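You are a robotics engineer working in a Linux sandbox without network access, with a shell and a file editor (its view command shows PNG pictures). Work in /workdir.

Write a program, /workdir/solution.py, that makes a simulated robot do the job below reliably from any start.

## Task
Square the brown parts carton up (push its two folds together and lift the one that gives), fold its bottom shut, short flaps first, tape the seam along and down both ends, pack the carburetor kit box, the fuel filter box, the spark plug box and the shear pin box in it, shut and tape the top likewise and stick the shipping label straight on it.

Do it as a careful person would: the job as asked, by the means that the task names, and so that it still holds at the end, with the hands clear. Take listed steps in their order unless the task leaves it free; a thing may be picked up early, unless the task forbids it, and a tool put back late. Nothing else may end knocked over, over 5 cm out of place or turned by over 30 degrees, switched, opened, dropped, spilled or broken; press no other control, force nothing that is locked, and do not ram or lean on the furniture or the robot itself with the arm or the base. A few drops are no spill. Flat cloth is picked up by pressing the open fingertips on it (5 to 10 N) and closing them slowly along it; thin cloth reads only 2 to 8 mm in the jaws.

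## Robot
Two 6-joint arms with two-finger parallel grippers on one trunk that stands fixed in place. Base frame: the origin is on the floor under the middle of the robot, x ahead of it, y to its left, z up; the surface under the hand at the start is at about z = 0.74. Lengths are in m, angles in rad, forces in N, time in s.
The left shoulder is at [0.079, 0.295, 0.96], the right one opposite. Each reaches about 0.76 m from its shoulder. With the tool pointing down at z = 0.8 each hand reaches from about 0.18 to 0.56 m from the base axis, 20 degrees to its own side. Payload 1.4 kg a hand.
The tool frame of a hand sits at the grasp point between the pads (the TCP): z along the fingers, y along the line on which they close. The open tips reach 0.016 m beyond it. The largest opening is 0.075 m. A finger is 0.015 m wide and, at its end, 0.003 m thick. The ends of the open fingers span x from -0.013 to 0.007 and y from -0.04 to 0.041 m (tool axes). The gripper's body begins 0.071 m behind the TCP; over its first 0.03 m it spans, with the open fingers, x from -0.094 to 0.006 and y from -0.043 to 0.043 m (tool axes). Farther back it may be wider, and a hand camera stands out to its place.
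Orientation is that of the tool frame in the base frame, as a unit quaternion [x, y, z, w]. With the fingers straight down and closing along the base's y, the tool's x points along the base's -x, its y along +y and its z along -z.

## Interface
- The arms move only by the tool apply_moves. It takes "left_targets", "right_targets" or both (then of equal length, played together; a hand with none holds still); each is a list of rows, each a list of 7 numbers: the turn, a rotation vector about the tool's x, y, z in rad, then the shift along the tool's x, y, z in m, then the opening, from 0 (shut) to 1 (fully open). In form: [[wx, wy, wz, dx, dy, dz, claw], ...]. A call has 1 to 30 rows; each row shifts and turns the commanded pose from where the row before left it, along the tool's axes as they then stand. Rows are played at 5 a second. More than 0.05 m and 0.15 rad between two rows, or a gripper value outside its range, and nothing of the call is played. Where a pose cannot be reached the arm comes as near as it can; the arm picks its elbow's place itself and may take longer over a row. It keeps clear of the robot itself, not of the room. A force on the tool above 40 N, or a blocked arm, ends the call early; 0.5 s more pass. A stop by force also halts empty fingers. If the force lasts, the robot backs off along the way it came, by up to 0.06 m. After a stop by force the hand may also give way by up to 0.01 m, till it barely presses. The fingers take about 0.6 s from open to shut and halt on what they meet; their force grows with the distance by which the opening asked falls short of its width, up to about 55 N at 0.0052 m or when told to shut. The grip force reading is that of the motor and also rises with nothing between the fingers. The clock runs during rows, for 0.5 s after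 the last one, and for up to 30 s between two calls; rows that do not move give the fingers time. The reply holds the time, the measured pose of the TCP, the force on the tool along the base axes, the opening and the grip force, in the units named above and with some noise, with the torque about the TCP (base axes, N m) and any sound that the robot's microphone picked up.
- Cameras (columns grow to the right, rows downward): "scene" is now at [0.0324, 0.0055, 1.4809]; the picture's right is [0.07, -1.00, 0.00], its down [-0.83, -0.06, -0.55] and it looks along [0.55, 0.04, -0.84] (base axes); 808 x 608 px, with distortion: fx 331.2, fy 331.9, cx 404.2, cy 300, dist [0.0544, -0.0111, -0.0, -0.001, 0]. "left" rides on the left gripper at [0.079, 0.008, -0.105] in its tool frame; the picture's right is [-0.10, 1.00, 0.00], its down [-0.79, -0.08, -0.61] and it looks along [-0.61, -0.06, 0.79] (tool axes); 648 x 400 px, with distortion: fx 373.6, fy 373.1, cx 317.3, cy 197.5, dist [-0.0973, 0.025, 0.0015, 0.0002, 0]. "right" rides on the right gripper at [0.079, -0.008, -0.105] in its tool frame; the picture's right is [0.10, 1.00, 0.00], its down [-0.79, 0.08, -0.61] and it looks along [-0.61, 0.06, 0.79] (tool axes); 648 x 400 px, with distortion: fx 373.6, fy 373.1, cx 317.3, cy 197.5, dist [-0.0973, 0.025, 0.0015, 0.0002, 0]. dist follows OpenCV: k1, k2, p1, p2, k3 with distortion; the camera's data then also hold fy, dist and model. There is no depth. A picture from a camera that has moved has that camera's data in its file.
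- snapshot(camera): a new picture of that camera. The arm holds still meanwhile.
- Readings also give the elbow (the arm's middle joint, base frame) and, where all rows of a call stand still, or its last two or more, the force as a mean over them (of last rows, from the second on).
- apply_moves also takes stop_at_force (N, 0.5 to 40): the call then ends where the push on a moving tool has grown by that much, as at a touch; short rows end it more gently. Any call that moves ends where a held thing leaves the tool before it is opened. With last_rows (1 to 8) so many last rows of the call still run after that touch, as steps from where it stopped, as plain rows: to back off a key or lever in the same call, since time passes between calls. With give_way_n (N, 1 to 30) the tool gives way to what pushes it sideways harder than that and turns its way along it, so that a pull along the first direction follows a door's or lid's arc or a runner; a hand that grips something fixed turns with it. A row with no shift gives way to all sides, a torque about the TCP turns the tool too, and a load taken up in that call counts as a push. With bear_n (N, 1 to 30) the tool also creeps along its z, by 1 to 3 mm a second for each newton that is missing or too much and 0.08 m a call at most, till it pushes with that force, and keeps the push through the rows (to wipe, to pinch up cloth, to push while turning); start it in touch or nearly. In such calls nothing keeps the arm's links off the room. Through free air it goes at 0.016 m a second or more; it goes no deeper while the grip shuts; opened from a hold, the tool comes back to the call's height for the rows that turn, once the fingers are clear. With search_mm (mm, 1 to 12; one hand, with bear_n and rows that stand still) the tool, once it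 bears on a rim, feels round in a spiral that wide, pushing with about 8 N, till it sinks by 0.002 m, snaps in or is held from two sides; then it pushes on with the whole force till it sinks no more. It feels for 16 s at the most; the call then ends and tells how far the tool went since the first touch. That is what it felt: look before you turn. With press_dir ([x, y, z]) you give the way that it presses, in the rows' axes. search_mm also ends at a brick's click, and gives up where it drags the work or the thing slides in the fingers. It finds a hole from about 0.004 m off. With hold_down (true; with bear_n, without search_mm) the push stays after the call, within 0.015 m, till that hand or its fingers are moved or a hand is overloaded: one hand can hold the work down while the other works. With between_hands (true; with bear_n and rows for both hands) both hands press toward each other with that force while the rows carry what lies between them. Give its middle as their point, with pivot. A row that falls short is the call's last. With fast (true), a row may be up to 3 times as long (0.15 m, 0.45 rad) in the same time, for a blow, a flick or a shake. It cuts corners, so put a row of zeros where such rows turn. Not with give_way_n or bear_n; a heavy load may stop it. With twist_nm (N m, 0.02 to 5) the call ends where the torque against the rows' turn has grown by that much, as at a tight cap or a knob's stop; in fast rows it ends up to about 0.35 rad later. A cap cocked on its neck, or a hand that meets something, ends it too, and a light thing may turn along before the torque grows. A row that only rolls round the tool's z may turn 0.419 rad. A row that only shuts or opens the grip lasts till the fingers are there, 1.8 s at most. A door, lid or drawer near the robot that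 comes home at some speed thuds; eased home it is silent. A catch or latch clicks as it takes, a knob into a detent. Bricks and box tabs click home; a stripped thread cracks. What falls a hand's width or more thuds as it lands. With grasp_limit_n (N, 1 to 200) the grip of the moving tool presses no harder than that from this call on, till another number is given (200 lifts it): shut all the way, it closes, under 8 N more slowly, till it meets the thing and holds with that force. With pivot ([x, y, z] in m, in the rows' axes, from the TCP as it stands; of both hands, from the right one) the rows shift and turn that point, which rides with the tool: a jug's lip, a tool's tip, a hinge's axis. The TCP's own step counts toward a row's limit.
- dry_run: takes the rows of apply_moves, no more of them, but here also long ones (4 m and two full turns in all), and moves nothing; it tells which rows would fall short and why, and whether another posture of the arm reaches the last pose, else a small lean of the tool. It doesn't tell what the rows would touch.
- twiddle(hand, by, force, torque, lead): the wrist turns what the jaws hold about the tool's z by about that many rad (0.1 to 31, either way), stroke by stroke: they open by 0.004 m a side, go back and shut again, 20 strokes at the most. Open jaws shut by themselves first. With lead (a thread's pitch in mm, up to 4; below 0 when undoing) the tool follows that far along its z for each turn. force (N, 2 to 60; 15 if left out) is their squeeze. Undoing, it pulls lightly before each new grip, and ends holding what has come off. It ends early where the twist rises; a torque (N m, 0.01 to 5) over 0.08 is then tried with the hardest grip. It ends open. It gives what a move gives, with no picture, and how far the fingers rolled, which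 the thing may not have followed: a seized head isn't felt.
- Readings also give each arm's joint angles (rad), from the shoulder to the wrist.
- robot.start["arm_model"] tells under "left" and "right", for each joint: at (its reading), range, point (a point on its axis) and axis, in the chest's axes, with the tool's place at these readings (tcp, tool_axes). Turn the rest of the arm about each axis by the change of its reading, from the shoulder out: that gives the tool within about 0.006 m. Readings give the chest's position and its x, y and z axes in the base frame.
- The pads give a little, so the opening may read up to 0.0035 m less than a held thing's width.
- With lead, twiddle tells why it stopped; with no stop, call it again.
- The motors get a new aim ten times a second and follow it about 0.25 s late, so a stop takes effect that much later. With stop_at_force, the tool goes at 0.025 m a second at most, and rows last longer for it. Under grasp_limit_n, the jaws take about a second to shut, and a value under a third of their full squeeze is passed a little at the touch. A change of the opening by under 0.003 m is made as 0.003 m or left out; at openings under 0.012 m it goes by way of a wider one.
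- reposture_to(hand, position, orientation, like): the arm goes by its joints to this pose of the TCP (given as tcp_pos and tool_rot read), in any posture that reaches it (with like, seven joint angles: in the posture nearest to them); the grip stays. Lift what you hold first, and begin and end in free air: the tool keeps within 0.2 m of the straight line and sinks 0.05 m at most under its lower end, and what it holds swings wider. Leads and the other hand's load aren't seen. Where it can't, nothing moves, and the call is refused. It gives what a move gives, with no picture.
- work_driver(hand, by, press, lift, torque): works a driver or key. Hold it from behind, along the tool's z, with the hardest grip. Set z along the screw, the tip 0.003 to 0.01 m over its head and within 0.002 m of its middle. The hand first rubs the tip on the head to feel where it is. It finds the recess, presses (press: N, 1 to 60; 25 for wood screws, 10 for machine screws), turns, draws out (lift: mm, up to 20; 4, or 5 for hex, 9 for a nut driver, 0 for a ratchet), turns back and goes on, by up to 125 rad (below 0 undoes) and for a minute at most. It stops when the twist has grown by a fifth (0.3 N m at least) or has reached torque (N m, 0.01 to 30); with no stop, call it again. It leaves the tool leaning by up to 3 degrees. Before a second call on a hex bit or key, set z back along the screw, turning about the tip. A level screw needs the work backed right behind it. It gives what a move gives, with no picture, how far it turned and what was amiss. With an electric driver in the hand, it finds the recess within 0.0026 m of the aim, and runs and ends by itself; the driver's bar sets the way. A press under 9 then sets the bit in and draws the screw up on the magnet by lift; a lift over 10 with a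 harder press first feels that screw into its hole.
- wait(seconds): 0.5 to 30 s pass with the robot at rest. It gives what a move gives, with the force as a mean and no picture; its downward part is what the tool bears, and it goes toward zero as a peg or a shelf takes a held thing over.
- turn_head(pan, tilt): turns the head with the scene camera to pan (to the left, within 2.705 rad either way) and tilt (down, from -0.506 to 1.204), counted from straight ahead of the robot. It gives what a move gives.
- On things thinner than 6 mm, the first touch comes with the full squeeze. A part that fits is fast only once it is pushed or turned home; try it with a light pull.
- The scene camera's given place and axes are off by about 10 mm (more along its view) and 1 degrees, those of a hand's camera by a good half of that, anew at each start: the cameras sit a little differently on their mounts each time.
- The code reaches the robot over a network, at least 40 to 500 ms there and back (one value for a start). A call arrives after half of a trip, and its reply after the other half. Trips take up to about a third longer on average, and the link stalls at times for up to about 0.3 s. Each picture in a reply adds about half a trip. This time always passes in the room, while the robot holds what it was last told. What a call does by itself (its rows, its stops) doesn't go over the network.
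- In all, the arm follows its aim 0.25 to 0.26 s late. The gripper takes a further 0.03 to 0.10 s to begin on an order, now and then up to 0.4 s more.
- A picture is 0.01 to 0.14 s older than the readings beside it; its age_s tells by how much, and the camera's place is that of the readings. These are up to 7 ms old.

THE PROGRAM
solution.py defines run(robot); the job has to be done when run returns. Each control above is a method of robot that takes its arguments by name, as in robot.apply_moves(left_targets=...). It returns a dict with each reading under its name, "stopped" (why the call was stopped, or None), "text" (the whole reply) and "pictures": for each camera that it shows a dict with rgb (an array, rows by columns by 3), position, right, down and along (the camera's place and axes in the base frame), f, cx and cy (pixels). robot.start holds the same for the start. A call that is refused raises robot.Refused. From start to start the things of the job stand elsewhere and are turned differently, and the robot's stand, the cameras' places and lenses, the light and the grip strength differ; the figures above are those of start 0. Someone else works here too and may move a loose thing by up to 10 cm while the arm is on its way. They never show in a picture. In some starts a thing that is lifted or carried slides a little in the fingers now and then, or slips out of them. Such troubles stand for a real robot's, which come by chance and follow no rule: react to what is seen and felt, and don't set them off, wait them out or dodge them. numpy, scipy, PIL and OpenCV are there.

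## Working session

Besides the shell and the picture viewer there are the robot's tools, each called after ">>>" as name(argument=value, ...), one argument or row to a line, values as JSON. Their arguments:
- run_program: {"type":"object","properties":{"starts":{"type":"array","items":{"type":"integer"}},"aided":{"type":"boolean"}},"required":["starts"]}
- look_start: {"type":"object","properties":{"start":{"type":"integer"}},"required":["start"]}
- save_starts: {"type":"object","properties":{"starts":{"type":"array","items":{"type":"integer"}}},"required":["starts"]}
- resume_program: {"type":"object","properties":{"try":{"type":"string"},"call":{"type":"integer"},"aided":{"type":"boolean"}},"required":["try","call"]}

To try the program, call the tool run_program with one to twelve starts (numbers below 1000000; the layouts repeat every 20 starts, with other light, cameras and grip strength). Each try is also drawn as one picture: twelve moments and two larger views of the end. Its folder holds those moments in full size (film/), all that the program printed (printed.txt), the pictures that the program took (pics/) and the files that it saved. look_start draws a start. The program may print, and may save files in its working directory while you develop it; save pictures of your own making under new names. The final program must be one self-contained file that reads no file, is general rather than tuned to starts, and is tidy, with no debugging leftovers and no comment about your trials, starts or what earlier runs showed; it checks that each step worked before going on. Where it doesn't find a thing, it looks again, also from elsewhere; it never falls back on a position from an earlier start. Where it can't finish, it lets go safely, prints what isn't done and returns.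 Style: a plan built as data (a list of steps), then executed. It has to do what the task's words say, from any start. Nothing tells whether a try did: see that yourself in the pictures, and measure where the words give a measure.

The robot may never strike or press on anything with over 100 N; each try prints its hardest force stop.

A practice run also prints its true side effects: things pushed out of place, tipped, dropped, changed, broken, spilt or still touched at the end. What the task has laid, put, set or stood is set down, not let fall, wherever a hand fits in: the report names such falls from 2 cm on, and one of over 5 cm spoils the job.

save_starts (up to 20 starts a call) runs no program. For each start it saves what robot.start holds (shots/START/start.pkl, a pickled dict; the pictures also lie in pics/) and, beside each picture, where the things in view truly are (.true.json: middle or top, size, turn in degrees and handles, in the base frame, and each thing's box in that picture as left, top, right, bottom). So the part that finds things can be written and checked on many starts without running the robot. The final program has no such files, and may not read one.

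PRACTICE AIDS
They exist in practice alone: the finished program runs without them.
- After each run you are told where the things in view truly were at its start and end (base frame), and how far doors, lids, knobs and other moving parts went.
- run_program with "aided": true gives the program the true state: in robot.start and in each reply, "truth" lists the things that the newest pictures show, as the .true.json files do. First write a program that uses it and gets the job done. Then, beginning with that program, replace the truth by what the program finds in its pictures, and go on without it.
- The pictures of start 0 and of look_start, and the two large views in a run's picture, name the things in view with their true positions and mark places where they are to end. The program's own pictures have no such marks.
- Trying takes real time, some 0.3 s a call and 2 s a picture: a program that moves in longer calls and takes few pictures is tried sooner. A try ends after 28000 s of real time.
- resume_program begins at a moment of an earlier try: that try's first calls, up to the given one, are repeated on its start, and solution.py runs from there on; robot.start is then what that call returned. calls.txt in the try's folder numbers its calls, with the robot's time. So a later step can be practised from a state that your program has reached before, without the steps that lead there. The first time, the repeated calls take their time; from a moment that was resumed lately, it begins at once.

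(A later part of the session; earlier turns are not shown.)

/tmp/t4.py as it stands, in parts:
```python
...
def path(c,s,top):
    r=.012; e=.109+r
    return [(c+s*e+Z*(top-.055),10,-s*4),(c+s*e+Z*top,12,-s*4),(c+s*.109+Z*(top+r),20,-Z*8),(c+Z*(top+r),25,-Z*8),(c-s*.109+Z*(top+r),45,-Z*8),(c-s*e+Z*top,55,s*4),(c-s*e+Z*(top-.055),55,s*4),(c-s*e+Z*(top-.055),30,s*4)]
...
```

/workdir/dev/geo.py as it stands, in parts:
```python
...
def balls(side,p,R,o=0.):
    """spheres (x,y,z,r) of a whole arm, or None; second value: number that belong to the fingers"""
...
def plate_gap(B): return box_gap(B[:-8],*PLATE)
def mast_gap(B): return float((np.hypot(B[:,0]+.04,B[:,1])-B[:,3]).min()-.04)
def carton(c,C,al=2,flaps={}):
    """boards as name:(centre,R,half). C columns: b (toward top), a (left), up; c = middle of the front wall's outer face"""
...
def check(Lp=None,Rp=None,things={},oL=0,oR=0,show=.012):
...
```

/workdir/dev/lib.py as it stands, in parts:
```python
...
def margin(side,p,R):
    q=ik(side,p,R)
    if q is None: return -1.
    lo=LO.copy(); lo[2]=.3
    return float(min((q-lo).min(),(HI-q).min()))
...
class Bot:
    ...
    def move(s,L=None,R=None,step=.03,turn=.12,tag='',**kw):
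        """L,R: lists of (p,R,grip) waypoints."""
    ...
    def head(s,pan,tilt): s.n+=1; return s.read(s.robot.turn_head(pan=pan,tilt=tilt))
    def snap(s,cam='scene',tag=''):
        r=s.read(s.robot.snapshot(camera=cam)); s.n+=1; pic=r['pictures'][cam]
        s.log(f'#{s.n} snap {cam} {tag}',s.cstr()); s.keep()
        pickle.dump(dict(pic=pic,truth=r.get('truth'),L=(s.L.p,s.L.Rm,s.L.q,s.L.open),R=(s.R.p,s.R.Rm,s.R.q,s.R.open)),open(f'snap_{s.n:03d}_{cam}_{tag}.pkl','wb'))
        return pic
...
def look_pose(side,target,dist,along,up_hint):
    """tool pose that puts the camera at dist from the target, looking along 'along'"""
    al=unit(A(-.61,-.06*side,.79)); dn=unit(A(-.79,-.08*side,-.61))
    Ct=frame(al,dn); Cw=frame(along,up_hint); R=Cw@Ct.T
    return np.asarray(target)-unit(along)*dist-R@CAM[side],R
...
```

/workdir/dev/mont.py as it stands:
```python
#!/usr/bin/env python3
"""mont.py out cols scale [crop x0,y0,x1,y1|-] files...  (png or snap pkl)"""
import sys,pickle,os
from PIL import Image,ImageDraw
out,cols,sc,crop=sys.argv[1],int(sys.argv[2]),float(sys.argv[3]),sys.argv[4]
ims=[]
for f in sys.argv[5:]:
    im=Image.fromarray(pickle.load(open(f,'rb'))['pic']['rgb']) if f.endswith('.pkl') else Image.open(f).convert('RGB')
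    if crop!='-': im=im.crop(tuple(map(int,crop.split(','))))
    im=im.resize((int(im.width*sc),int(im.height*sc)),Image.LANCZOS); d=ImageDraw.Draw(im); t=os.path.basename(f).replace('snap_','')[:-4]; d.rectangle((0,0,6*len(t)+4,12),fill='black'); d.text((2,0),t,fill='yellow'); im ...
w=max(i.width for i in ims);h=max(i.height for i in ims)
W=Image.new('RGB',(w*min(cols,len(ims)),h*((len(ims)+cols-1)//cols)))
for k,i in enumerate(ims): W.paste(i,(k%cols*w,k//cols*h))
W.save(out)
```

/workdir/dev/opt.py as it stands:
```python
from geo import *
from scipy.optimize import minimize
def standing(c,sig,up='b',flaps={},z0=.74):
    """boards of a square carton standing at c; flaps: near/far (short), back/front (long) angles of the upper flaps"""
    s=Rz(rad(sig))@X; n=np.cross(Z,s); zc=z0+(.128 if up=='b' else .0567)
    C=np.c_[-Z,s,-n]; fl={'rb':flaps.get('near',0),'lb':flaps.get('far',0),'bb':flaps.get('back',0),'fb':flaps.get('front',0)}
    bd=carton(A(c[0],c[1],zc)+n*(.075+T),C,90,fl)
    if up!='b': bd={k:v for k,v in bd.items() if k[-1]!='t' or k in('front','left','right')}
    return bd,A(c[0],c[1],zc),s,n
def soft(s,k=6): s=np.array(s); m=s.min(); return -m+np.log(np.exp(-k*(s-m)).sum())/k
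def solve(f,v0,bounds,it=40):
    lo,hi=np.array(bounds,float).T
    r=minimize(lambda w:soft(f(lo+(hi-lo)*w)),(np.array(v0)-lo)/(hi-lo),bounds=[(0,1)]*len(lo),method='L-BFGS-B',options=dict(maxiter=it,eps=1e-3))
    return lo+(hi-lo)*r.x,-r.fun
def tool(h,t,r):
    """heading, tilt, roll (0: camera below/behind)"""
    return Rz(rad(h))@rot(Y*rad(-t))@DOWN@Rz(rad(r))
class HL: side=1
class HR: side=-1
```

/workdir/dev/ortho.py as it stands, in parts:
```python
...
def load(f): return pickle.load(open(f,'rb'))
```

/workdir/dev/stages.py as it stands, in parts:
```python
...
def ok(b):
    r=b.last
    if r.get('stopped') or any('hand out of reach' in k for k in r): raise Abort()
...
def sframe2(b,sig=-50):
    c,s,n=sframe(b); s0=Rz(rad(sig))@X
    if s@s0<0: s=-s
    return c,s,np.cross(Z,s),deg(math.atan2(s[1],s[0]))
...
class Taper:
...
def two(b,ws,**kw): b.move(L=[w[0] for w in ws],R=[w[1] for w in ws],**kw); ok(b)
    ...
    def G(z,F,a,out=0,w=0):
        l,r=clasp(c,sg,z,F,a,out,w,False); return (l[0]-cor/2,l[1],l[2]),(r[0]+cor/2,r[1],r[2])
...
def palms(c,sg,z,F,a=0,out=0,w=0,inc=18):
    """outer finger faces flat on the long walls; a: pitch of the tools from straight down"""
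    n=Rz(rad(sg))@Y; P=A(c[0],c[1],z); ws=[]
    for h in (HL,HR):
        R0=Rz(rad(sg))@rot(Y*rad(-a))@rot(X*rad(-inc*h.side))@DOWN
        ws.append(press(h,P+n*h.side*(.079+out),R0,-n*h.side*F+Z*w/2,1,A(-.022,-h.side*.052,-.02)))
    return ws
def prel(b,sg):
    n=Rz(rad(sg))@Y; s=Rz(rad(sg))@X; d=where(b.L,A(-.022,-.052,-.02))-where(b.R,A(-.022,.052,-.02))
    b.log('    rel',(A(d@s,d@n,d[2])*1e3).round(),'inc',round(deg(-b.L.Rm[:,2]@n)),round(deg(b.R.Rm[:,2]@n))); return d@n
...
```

View /workdir/pics/a.png

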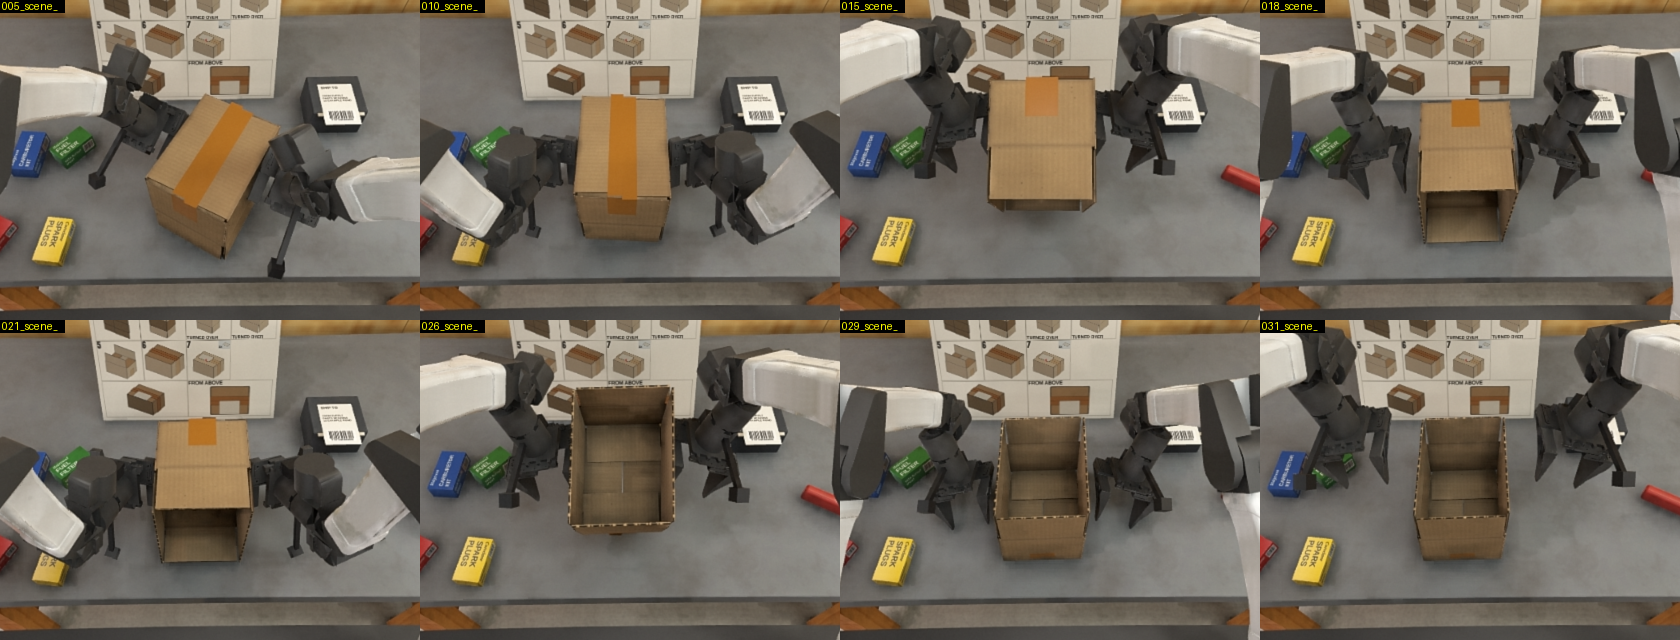

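```bash
cd /workdir
cat > /tmp/f.py <<'E'
import sys; sys.path.insert(0,'/workdir/dev')
from stages import *
def slot_tool(sg,phi,lam,flip):
    R=Rz(rad(sg))@rot(X*rad(lam))@Rz(math.pi*flip)@rot(Y*rad(phi))@DOWN
    return R
for sg,c in ((0,(.42,0)),(25,(.40,-.03))):
  s=Rz(rad(sg))@X; n=np.cross(Z,s); C=A(*c,0)
  for flip in (0,1):
   for phi in (-15,-8,0,8,15,22,30):
    out=[]
    for lam in (0,12):
        R=slot_tool(sg,phi,lam,flip); T=C+Z*.764
        B,nf=balls(1,T-R[:,2]*.016,R,.058)
        if B is None: out.append('--'); continue
        B=B[B[:,2]-B[:,3]*.5<.925]; d=B[:,:3]-T
        S=d@s; N=d@n
        out.append(f"m{margin(1,T-R[:,2]*.016,R):.2f} s[{(-.105-(S-B[:,3]).min())*1e3:.0f},{(.105-(S+B[:,3]).max())*1e3:.0f}] n[{(-.075-(N-B[:,3]).min())*1e3:.0f},{(.075-(N+B[:,3]).max())*1e3:.0f}] low{(B[:,2]-B[:,3])[np.abs(S)>.04].min()*1e3-747:.0f}")
    print(sg,flip,phi,' | '.join(out))
E
python3 /tmp/f.py; python3 - <<'E'
import json,glob,math
for k in range(20):
    t=json.load(open(glob.glob(f'/workdir/shots/{k}/pics/*scene.true.json')[0]))['things']
    print(k,' '.join(f"{x['name'][:4]}({x['centre'][0]:.2f},{x['centre'][1]:.2f},{x['yaw']:.0f};r{math.hypot(x['centre'][0]-.06,x['centre'][1]-.3):.2f})" for x in t if x['name'].endswith(' box')))
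E
```

```text
0 0 -15 m0.84 s[305,30] n[-22,-275] low81 | m0.56 s[305,30] n[-4,-275] low71
0 0 -8 m0.66 s[305,20] n[-22,-275] low75 | m0.35 s[305,20] n[-6,-275] low65
0 0 0 m0.43 s[305,9] n[-22,-275] low56 | --
0 0 8 m0.07 s[305,-41] n[-12,-275] low49 | --
0 0 15 -- | --
0 0 22 -- | --
0 0 30 -- | --
0 1 -15 m-0.41 s[305,-33] n[-9,-275] low81 | m-0.31 s[305,-33] n[31,-275] low71
0 1 -8 m-0.37 s[305,-19] n[-22,-275] low75 | m-0.28 s[305,-19] n[33,-275] low65
0 1 0 m-0.32 s[305,-1] n[-22,-275] low56 | m-0.25 s[305,-1] n[35,-275] low47
0 1 8 m-0.29 s[305,19] n[-22,-275] low49 | m-0.23 s[305,19] n[35,-275] low40
0 1 15 m-0.26 s[305,37] n[-3,-275] low36 | m-0.22 s[305,37] n[34,-275] low28
0 1 22 m-0.25 s[305,56] n[-2,-275] low31 | m-0.22 s[305,56] n[32,-275] low22
0 1 30 m-0.24 s[305,79] n[-2,-275] low17 | m-0.23 s[305,79] n[30,-275] low8
25 0 -15 m0.68 s[114,30] n[-22,-418] low81 | m0.22 s[114,30] n[-4,-418] low71
25 0 -8 m0.60 s[114,20] n[-22,-418] low75 | m0.09 s[114,20] n[47,-418] low65
25 0 0 m0.49 s[114,9] n[-22,-418] low56 | --
25 0 8 m0.36 s[114,-22] n[5,-418] low49 | --
25 0 15 m0.21 s[114,-44] n[4,-418] low36 | --
25 0 22 -- | --
25 0 30 -- | --
25 1 -15 m0.10 s[114,-33] n[-22,-418] low81 | m-0.17 s[114,-33] n[46,-418] low71
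25 1 -8 m0.16 s[114,-19] n[-22,-418] low75 | m0.06 s[114,-19] n[47,-418] low65
25 1 0 m0.21 s[114,-1] n[-22,-418] low56 | m0.19 s[114,-1] n[47,-418] low47
25 1 8 m0.26 s[114,19] n[11,-418] low49 | m0.28 s[114,19] n[46,-418] low40
25 1 15 m0.31 s[114,37] n[11,-418] low36 | m0.32 s[114,37] n[45,-418] low28
25 1 22 m0.34 s[114,56] n[11,-418] low31 | m0.36 s[114,56] n[43,-418] low22
25 1 30 m0.39 s[114,79] n[12,-418] low17 | m0.39 s[114,79] n[39,-418] low8
0 carb(0.30,0.26,61;r0.24) fuel(0.41,0.21,171;r0.37) spar(0.57,0.14,87;r0.54) shea(0.35,0.40,145;r0.31)
1 carb(0.60,0.36,-162;r0.54) fuel(0.44,0.41,-26;r0.39) spar(0.59,0.21,-137;r0.54) shea(0.37,0.30,-178;r0.31)
2 carb(0.32,0.30,180;r0.26) fuel(0.54,0.26,-8;r0.48) spar(0.30,0.14,-114;r0.29) shea(0.54,0.15,-52;r0.50)
3 carb(0.38,0.31,57;r0.32) fuel(0.52,0.23,-168;r0.46) spar(0.22,0.24,-124;r0.17) shea(0.27,0.45,1;r0.25)
4 carb(0.49,0.30,117;r0.43) fuel(0.50,0.44,-79;r0.46) spar(0.37,0.31,-159;r0.31) shea(0.42,0.46,71;r0.39)
5 carb(0.53,0.32,-129;r0.47) fuel(0.48,0.20,113;r0.43) spar(0.34,0.18,-32;r0.30) shea(0.32,0.38,-175;r0.27)
6 carb(0.63,0.15,6;r0.59) fuel(0.51,0.07,-151;r0.51) spar(0.34,0.07,-134;r0.36) shea(0.52,0.23,-135;r0.46)
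7 carb(0.54,0.15,-168;r0.51) fuel(0.67,-0.04,-176;r0.70) spar(0.39,0.13,-159;r0.37) shea(0.52,0.29,14;r0.46)
8 carb(0.52,0.38,-5;r0.46) fuel(0.53,0.28,-42;r0.47) spar(0.31,0.29,172;r0.25) shea(0.33,0.40,-26;r0.29)
9 carb(0.45,0.25,-48;r0.40) fuel(0.44,0.15,-173;r0.41) spar(0.26,0.16,-167;r0.24) shea(0.30,0.34,51;r0.24)
10 carb(0.48,0.02,22;r0.50) fuel(0.42,0.35,62;r0.36) spar(0.30,0.14,-81;r0.29) shea(0.27,0.27,-81;r0.22)
11 carb(0.49,0.28,83;r0.43) fuel(0.45,0.16,-93;r0.42) spar(0.35,0.34,-129;r0.30) shea(0.38,0.14,122;r0.36)
12 carb(0.42,0.25,-101;r0.37) fuel(0.40,0.35,0;r0.35) spar(0.22,0.35,-162;r0.17) shea(0.28,0.18,44;r0.25)
13 carb(0.38,0.37,-177;r0.33) fuel(0.34,0.26,-61;r0.28) spar(0.29,0.47,158;r0.28) shea(0.55,0.32,-17;r0.49)
14 carb(0.42,0.28,-2;r0.36) fuel(0.39,0.19,143;r0.34) spar(0.24,0.27,-20;r0.19) shea(0.24,0.39,-167;r0.21)
15 carb(0.44,0.47,-20;r0.42) fuel(0.62,0.15,27;r0.58) spar(0.52,0.32,148;r0.46) shea(0.37,0.28,50;r0.31)
16 carb(0.41,0.40,-75;r0.37) fuel(0.40,0.28,-153;r0.34) spar(0.37,0.17,2;r0.33) shea(0.24,0.40,153;r0.21)
17 carb(0.51,0.44,-66;r0.47) fuel(0.42,0.28,158;r0.36) spar(0.26,0.45,-143;r0.25) shea(0.26,0.25,65;r0.21)
18 carb(0.45,0.34,-79;r0.39) fuel(0.60,0.31,14;r0.54) spar(0.32,0.30,-12;r0.26) shea(0.34,0.40,-5;r0.29)
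19 carb(0.54,0.29,-149;r0.48) fuel(0.57,0.12,122;r0.54) spar(0.40,0.25,15;r0.34) shea(0.31,0.38,-123;r0.26)
```

```bash
cd /workdir; cat > /tmp/f.py <<'E'
import sys; sys.path.insert(0,'/workdir/dev')
from stages import *
def slot_tool(sg,phi,lam,flip):
    R=Rz(rad(sg))@rot(X*rad(lam))@Rz(math.pi*flip)@rot(Y*rad(phi))@DOWN
    return R
for sg,c in ((0,(.37,.08)),(25,(.37,.03))):
  s=Rz(rad(sg))@X; n=np.cross(Z,s); C=A(*c,0)
  for flip in (0,1)[:1+(sg>0)]:
   for phi in (-20,-15,-8,0,8,15,22,30):
    out=[]
    for lam in (-12,0,12):
        R=slot_tool(sg,phi,lam,flip); T=C+Z*.764+s*(-phi*.002)*(1-2*flip)+n*lam*.0025
        B,nf=balls(1,T-R[:,2]*.016,R,.058)
        if B is None: out.append('--'); continue
        B=B[:-8]; B=B[B[:,2]-B[:,3]*.5<.925]; d=B[:,:3]-T
        S=d@s; N=d@n
        out.append(f"m{margin(1,T-R[:,2]*.016,R):.2f} s[{(-.105-(S-B[:,3]).min())*1e3:.0f},{(.105-(S+B[:,3]).max())*1e3:.0f}] n[{(-.075-(N-B[:,3]).min())*1e3:.0f},{(.075-(N+B[:,3]).max())*1e3:.0f}]")
    print(sg,flip,phi,' | '.join(out))
E
python3 /tmp/f.py
```

```text
0 0 -20 m1.14 s[42,37] n[-36,3] | m1.15 s[42,37] n[-22,22] | m1.02 s[42,37] n[-3,36]
0 0 -15 m1.20 s[33,30] n[-36,4] | m1.05 s[33,30] n[-22,22] | m0.91 s[33,30] n[-4,36]
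0 0 -8 m1.07 s[19,20] n[-36,6] | m0.91 s[19,20] n[-22,22] | m0.76 s[19,20] n[-6,36]
0 0 0 m0.91 s[1,9] n[-36,8] | m0.75 s[1,9] n[-22,22] | m0.62 s[1,-17] n[24,36]
0 0 8 m0.76 s[-19,-43] n[-34,7] | m0.61 s[-19,-43] n[-15,22] | m0.48 s[-19,-41] n[22,34]
0 0 15 m0.62 s[-37,-64] n[-32,9] | m0.49 s[-37,-63] n[-16,22] | m0.37 s[-37,-61] n[18,32]
0 0 22 m0.49 s[-56,-82] n[-29,9] | m0.37 s[-56,-81] n[-17,22] | m0.26 s[-56,-79] n[14,29]
0 0 30 m0.35 s[-79,-100] n[-26,11] | m0.25 s[-79,-99] n[-18,22] | m0.15 s[-79,-97] n[9,26]
25 0 -20 m0.96 s[42,37] n[-36,3] | m0.93 s[42,37] n[-22,22] | m0.69 s[42,37] n[-3,36]
25 0 -15 m0.96 s[33,30] n[-36,4] | m0.87 s[33,30] n[-22,22] | m0.63 s[33,30] n[-4,36]
25 0 -8 m0.98 s[19,20] n[-36,6] | m0.79 s[19,20] n[-22,22] | m0.56 s[19,20] n[44,36]
25 0 0 m0.97 s[1,9] n[-36,8] | m0.71 s[1,9] n[-22,22] | m0.48 s[1,3] n[42,36]
25 0 8 m0.88 s[-19,-24] n[-32,7] | m0.63 s[-19,-24] n[4,22] | m0.41 s[-19,-23] n[39,34]
25 0 15 m0.81 s[-37,-45] n[-30,9] | m0.57 s[-37,-45] n[4,22] | m0.35 s[-37,-43] n[36,32]
25 0 22 m0.73 s[-56,-65] n[-28,9] | m0.50 s[-56,-64] n[3,22] | m0.30 s[-56,-63] n[32,29]
25 0 30 m0.63 s[-79,-85] n[-25,11] | m0.43 s[-79,-84] n[2,22] | m0.24 s[-79,-83] n[27,26]
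25 1 -20 m0.08 s[-37,-42] n[-36,3] | m0.09 s[-37,-42] n[-22,22] | m0.12 s[-37,-42] n[44,36]
25 1 -15 m0.11 s[-30,-33] n[-36,4] | m0.12 s[-30,-33] n[-22,22] | m0.14 s[-30,-33] n[45,36]
25 1 -8 m0.14 s[-20,-19] n[-36,6] | m0.15 s[-20,-19] n[-22,22] | m0.16 s[-20,-19] n[46,36]
25 1 0 m0.17 s[-9,-1] n[-36,8] | m0.17 s[-9,-1] n[-22,22] | m0.18 s[-9,-1] n[46,36]
25 1 8 m0.20 s[4,19] n[-34,7] | m0.19 s[4,19] n[10,22] | m0.20 s[4,19] n[45,34]
25 1 15 m0.21 s[17,37] n[-26,9] | m0.20 s[17,37] n[10,22] | m0.21 s[17,37] n[44,32]
25 1 22 m0.21 s[36,56] n[-24,9] | m0.20 s[36,56] n[10,22] | m0.20 s[36,56] n[42,29]
25 1 30 m0.21 s[56,79] n[-21,11] | m0.20 s[56,79] n[10,22] | m0.19 s[56,79] n[38,26]
```

```bash
cd /workdir; cat >> dev/stages.py <<'E'
def shift2(b,c1,sg1,z,sg0=-20,F=7,a=40,lift=.02):
    c,s,n,sg=sframe2(b,sg0); G=lambda c,sg,z,F,out=0,w=0: palms(c,sg,z,F,a,out,w); c1=A(*c1)
    two(b,[G(c,sg,z+.12,0,.05),G(c,sg,z,0,.025)],tag='near')
    two(b,[G(c,sg,z,0,.005),G(c,sg,z,F)],step=.012,tag='squeeze'); prel(b,sg)
    two(b,[G(c[:2]+(c1-c[:2])*k,sg+(sg1-sg)*k,z+lift,F,0,1) for k in (0,.5,1)]+[G(c1,sg1,z-.003,F)],step=.012,tag='shift'); prel(b,sg1)
    two(b,[G(c1,sg1,z,0,.025)],step=.012,tag='free'); two(b,[G(c1,sg1,z+.14,0,.05)])
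BOX={'carburetor kit box':(.1,.054,.034),'fuel filter box':(.085,.042,.042),'spark plug box':(.088,.05,.026),'shear pin box':(.07,.045,.03)}
def box_tool(yaw,phi,lam=0): return Rz(rad(yaw))@rot(X*rad(lam))@rot(Y*rad(phi))@DOWN
def pack(b,name,far,row,phi_pick=None):
    L=b.L; l,w,h=BOX[name]; t=b.truth[name]; o=A(*t['centre']); hd=deg(math.atan2(o[1]-.3,o[0]-.06))
    yaw=(t['yaw']-hd+90)%180-90+hd; u=Rz(rad(yaw))@X; off=(l/2-.014)*(-1 if far else 1)
    phi=-14 if far else 2; P=o+u*off; P[2]=.74+h-.018; pp=phi
    while margin(1,*at(P+Z*.05,box_tool(yaw,pp))[:2])<.15 and pp>-50: pp-=4
    RP=box_tool(yaw,pp); b.log('    pick',name,yaw,pp)
    b.via(L,[at(P+Z*.13,box_tool(yaw,pp-12),1),at(P+Z*.05,RP,1)]); ok(b); b.snap('left')
    b.via(L,[at(P,RP,1)],step=.012); b.via(L,[at(P,RP,0)],grasp_limit_n=10,tag='grip')
    b.via(L,[at(P+Z*.04,RP,0)],step=.012); b.log('    box',b.truth[name]['centre'],b.truth[name]['tilt'])
    c,s,n,sg=sframe2(b,-35); c[2]=0; RC=box_tool(sg,phi,10*row); S=.027 if far else .002
    Q=c+s*S+n*row*(.006+w/2); zf=.7474+h-.018
    b.via(L,[at(P+Z*.21,box_tool(yaw,-25),0),at(Q-s*.015-n*row*.01+Z*.975,box_tool(sg,-20,0),0),at(Q-s*.015-n*row*.01+Z*.9,box_tool(sg,phi-5,5*row),0)]); ok(b); b.snap('scene')
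    b.via(L,[at(Q-s*.012-n*row*.008+Z*.83,RC,0),at(Q+Z*.82,RC,0)],step=.012,tag='enter'); ok(b); b.snap('scene')
    b.via(L,[at(Q+Z*(zf+.02),RC,0),at(Q+Z*zf,RC,0)],step=.008,tag='down'); ok(b); b.snap('scene')
    g=(w+.008)/.075
    b.via(L,[at(Q+Z*zf,RC,g)]*3+[at(Q-s*.003+Z*.82,RC,g),at(Q-s*.01-n*row*.01+Z*.9,box_tool(sg,phi-5,5*row),g),at(Q-s*.01+Z*.96,box_tool(sg,-20),g)],step=.015,tag='out'); ok(b)
    b.via(L,[at(A(.36,.25,.96),box_tool(0,-20),1)]); b.snap('scene')
    c,s,n,sg=sframe2(b,-35)
    for k in BOX:
        t=b.truth[k]; d=A(*t['centre'])-c
        if abs(d@n)<.1: b.log('    in',k[:4],round(d@s*1e3),round(d@n*1e3),t['centre'][2],round((t['yaw']-sg+90)%180-90),t['tilt'])
E
cat > solution.py <<'E'
import sys; sys.path.insert(0,'/workdir/dev')
from stages import *
def run(robot):
    b=Bot(robot); L,R=b.L,b.R
    try:
        b.snap('scene'); shift2(b,(.40,-.02),-36,.805,0)
        b.move(R=[(A(.3,-.3,1.0),tool(0,25,0),.8)],L=[at(A(.36,.25,.96),box_tool(0,-20),1)]); b.snap('scene')
        pack(b,'carburetor kit box',0,1); pack(b,'fuel filter box',1,-1); pack(b,'spark plug box',0,-1); pack(b,'shear pin box',1,1)
    except Abort: b.snap('scene')
E
python3 - <<'E'
import sys; sys.path.insert(0,'/workdir/dev')
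from stages import *
for sg in (0,-20,-36,-45):
  for a in (30,40,50):
    print(sg,a,[check(*palms((.4,-.02),sg,z,F,a,o),{},.075,.075) for z,F,o in ((.805,7,0),)],[round(margin(1,*palms((.4,-.02),sg,z,F,a,o)[0][:2]),2) for z,F,o in ((.805,0,.025),(.945,0,.05))])
E
```

```text
0 30 ['L m0.79 pl92 tb66 | R m0.72 pl91 tb65 | LR100'] [0.73, 0.91]
0 40 ['L m0.67 pl93 tb43 | R m0.59 pl93 tb42 | LR99'] [0.61, 0.76]
0 50 ['L m0.57 pl102 tb21 | R m0.49 pl102 tb19 | LR99'] [0.5, 0.62]
-20 30 ['L m1.06 pl143 tb63 | R m0.56 pl57 tb71 | LR92'] [1.07, 1.02]
-20 40 ['L m0.91 pl144 tb39 | R m0.47 pl57 tb49 | LR91'] [0.91, 1.1]
-20 50 ['L m0.78 pl152 tb15 | R m0.40 pl67 tb26 | LR91'] [0.79, 0.93]
-36 30 ['L m1.01 pl191 tb61 | R m0.54 pl42 tb77 | LR78'] [1.08, 0.75]
-36 40 ['L m0.97 pl191 tb36 | R m0.51 pl41 tb55 | LR79'] [1.02, 0.99]
-36 50 ['L m0.92 pl198 tb12 | R m0.48 pl49 tb31 | LR82'] [0.97, 0.93]
-45 30 ['L m0.96 pl219 tb60 | R m0.59 pl39 tb80 | LR74'] [1.02, 0.55]
-45 40 ['L m0.89 pl219 tb35 | R m0.59 pl38 tb56 | LR76'] [0.94, 0.85]
-45 50 ['L m0.81 pl226 tb10 | R m0.60 pl47 tb31 | LR80'] [0.86, 0.83]
```

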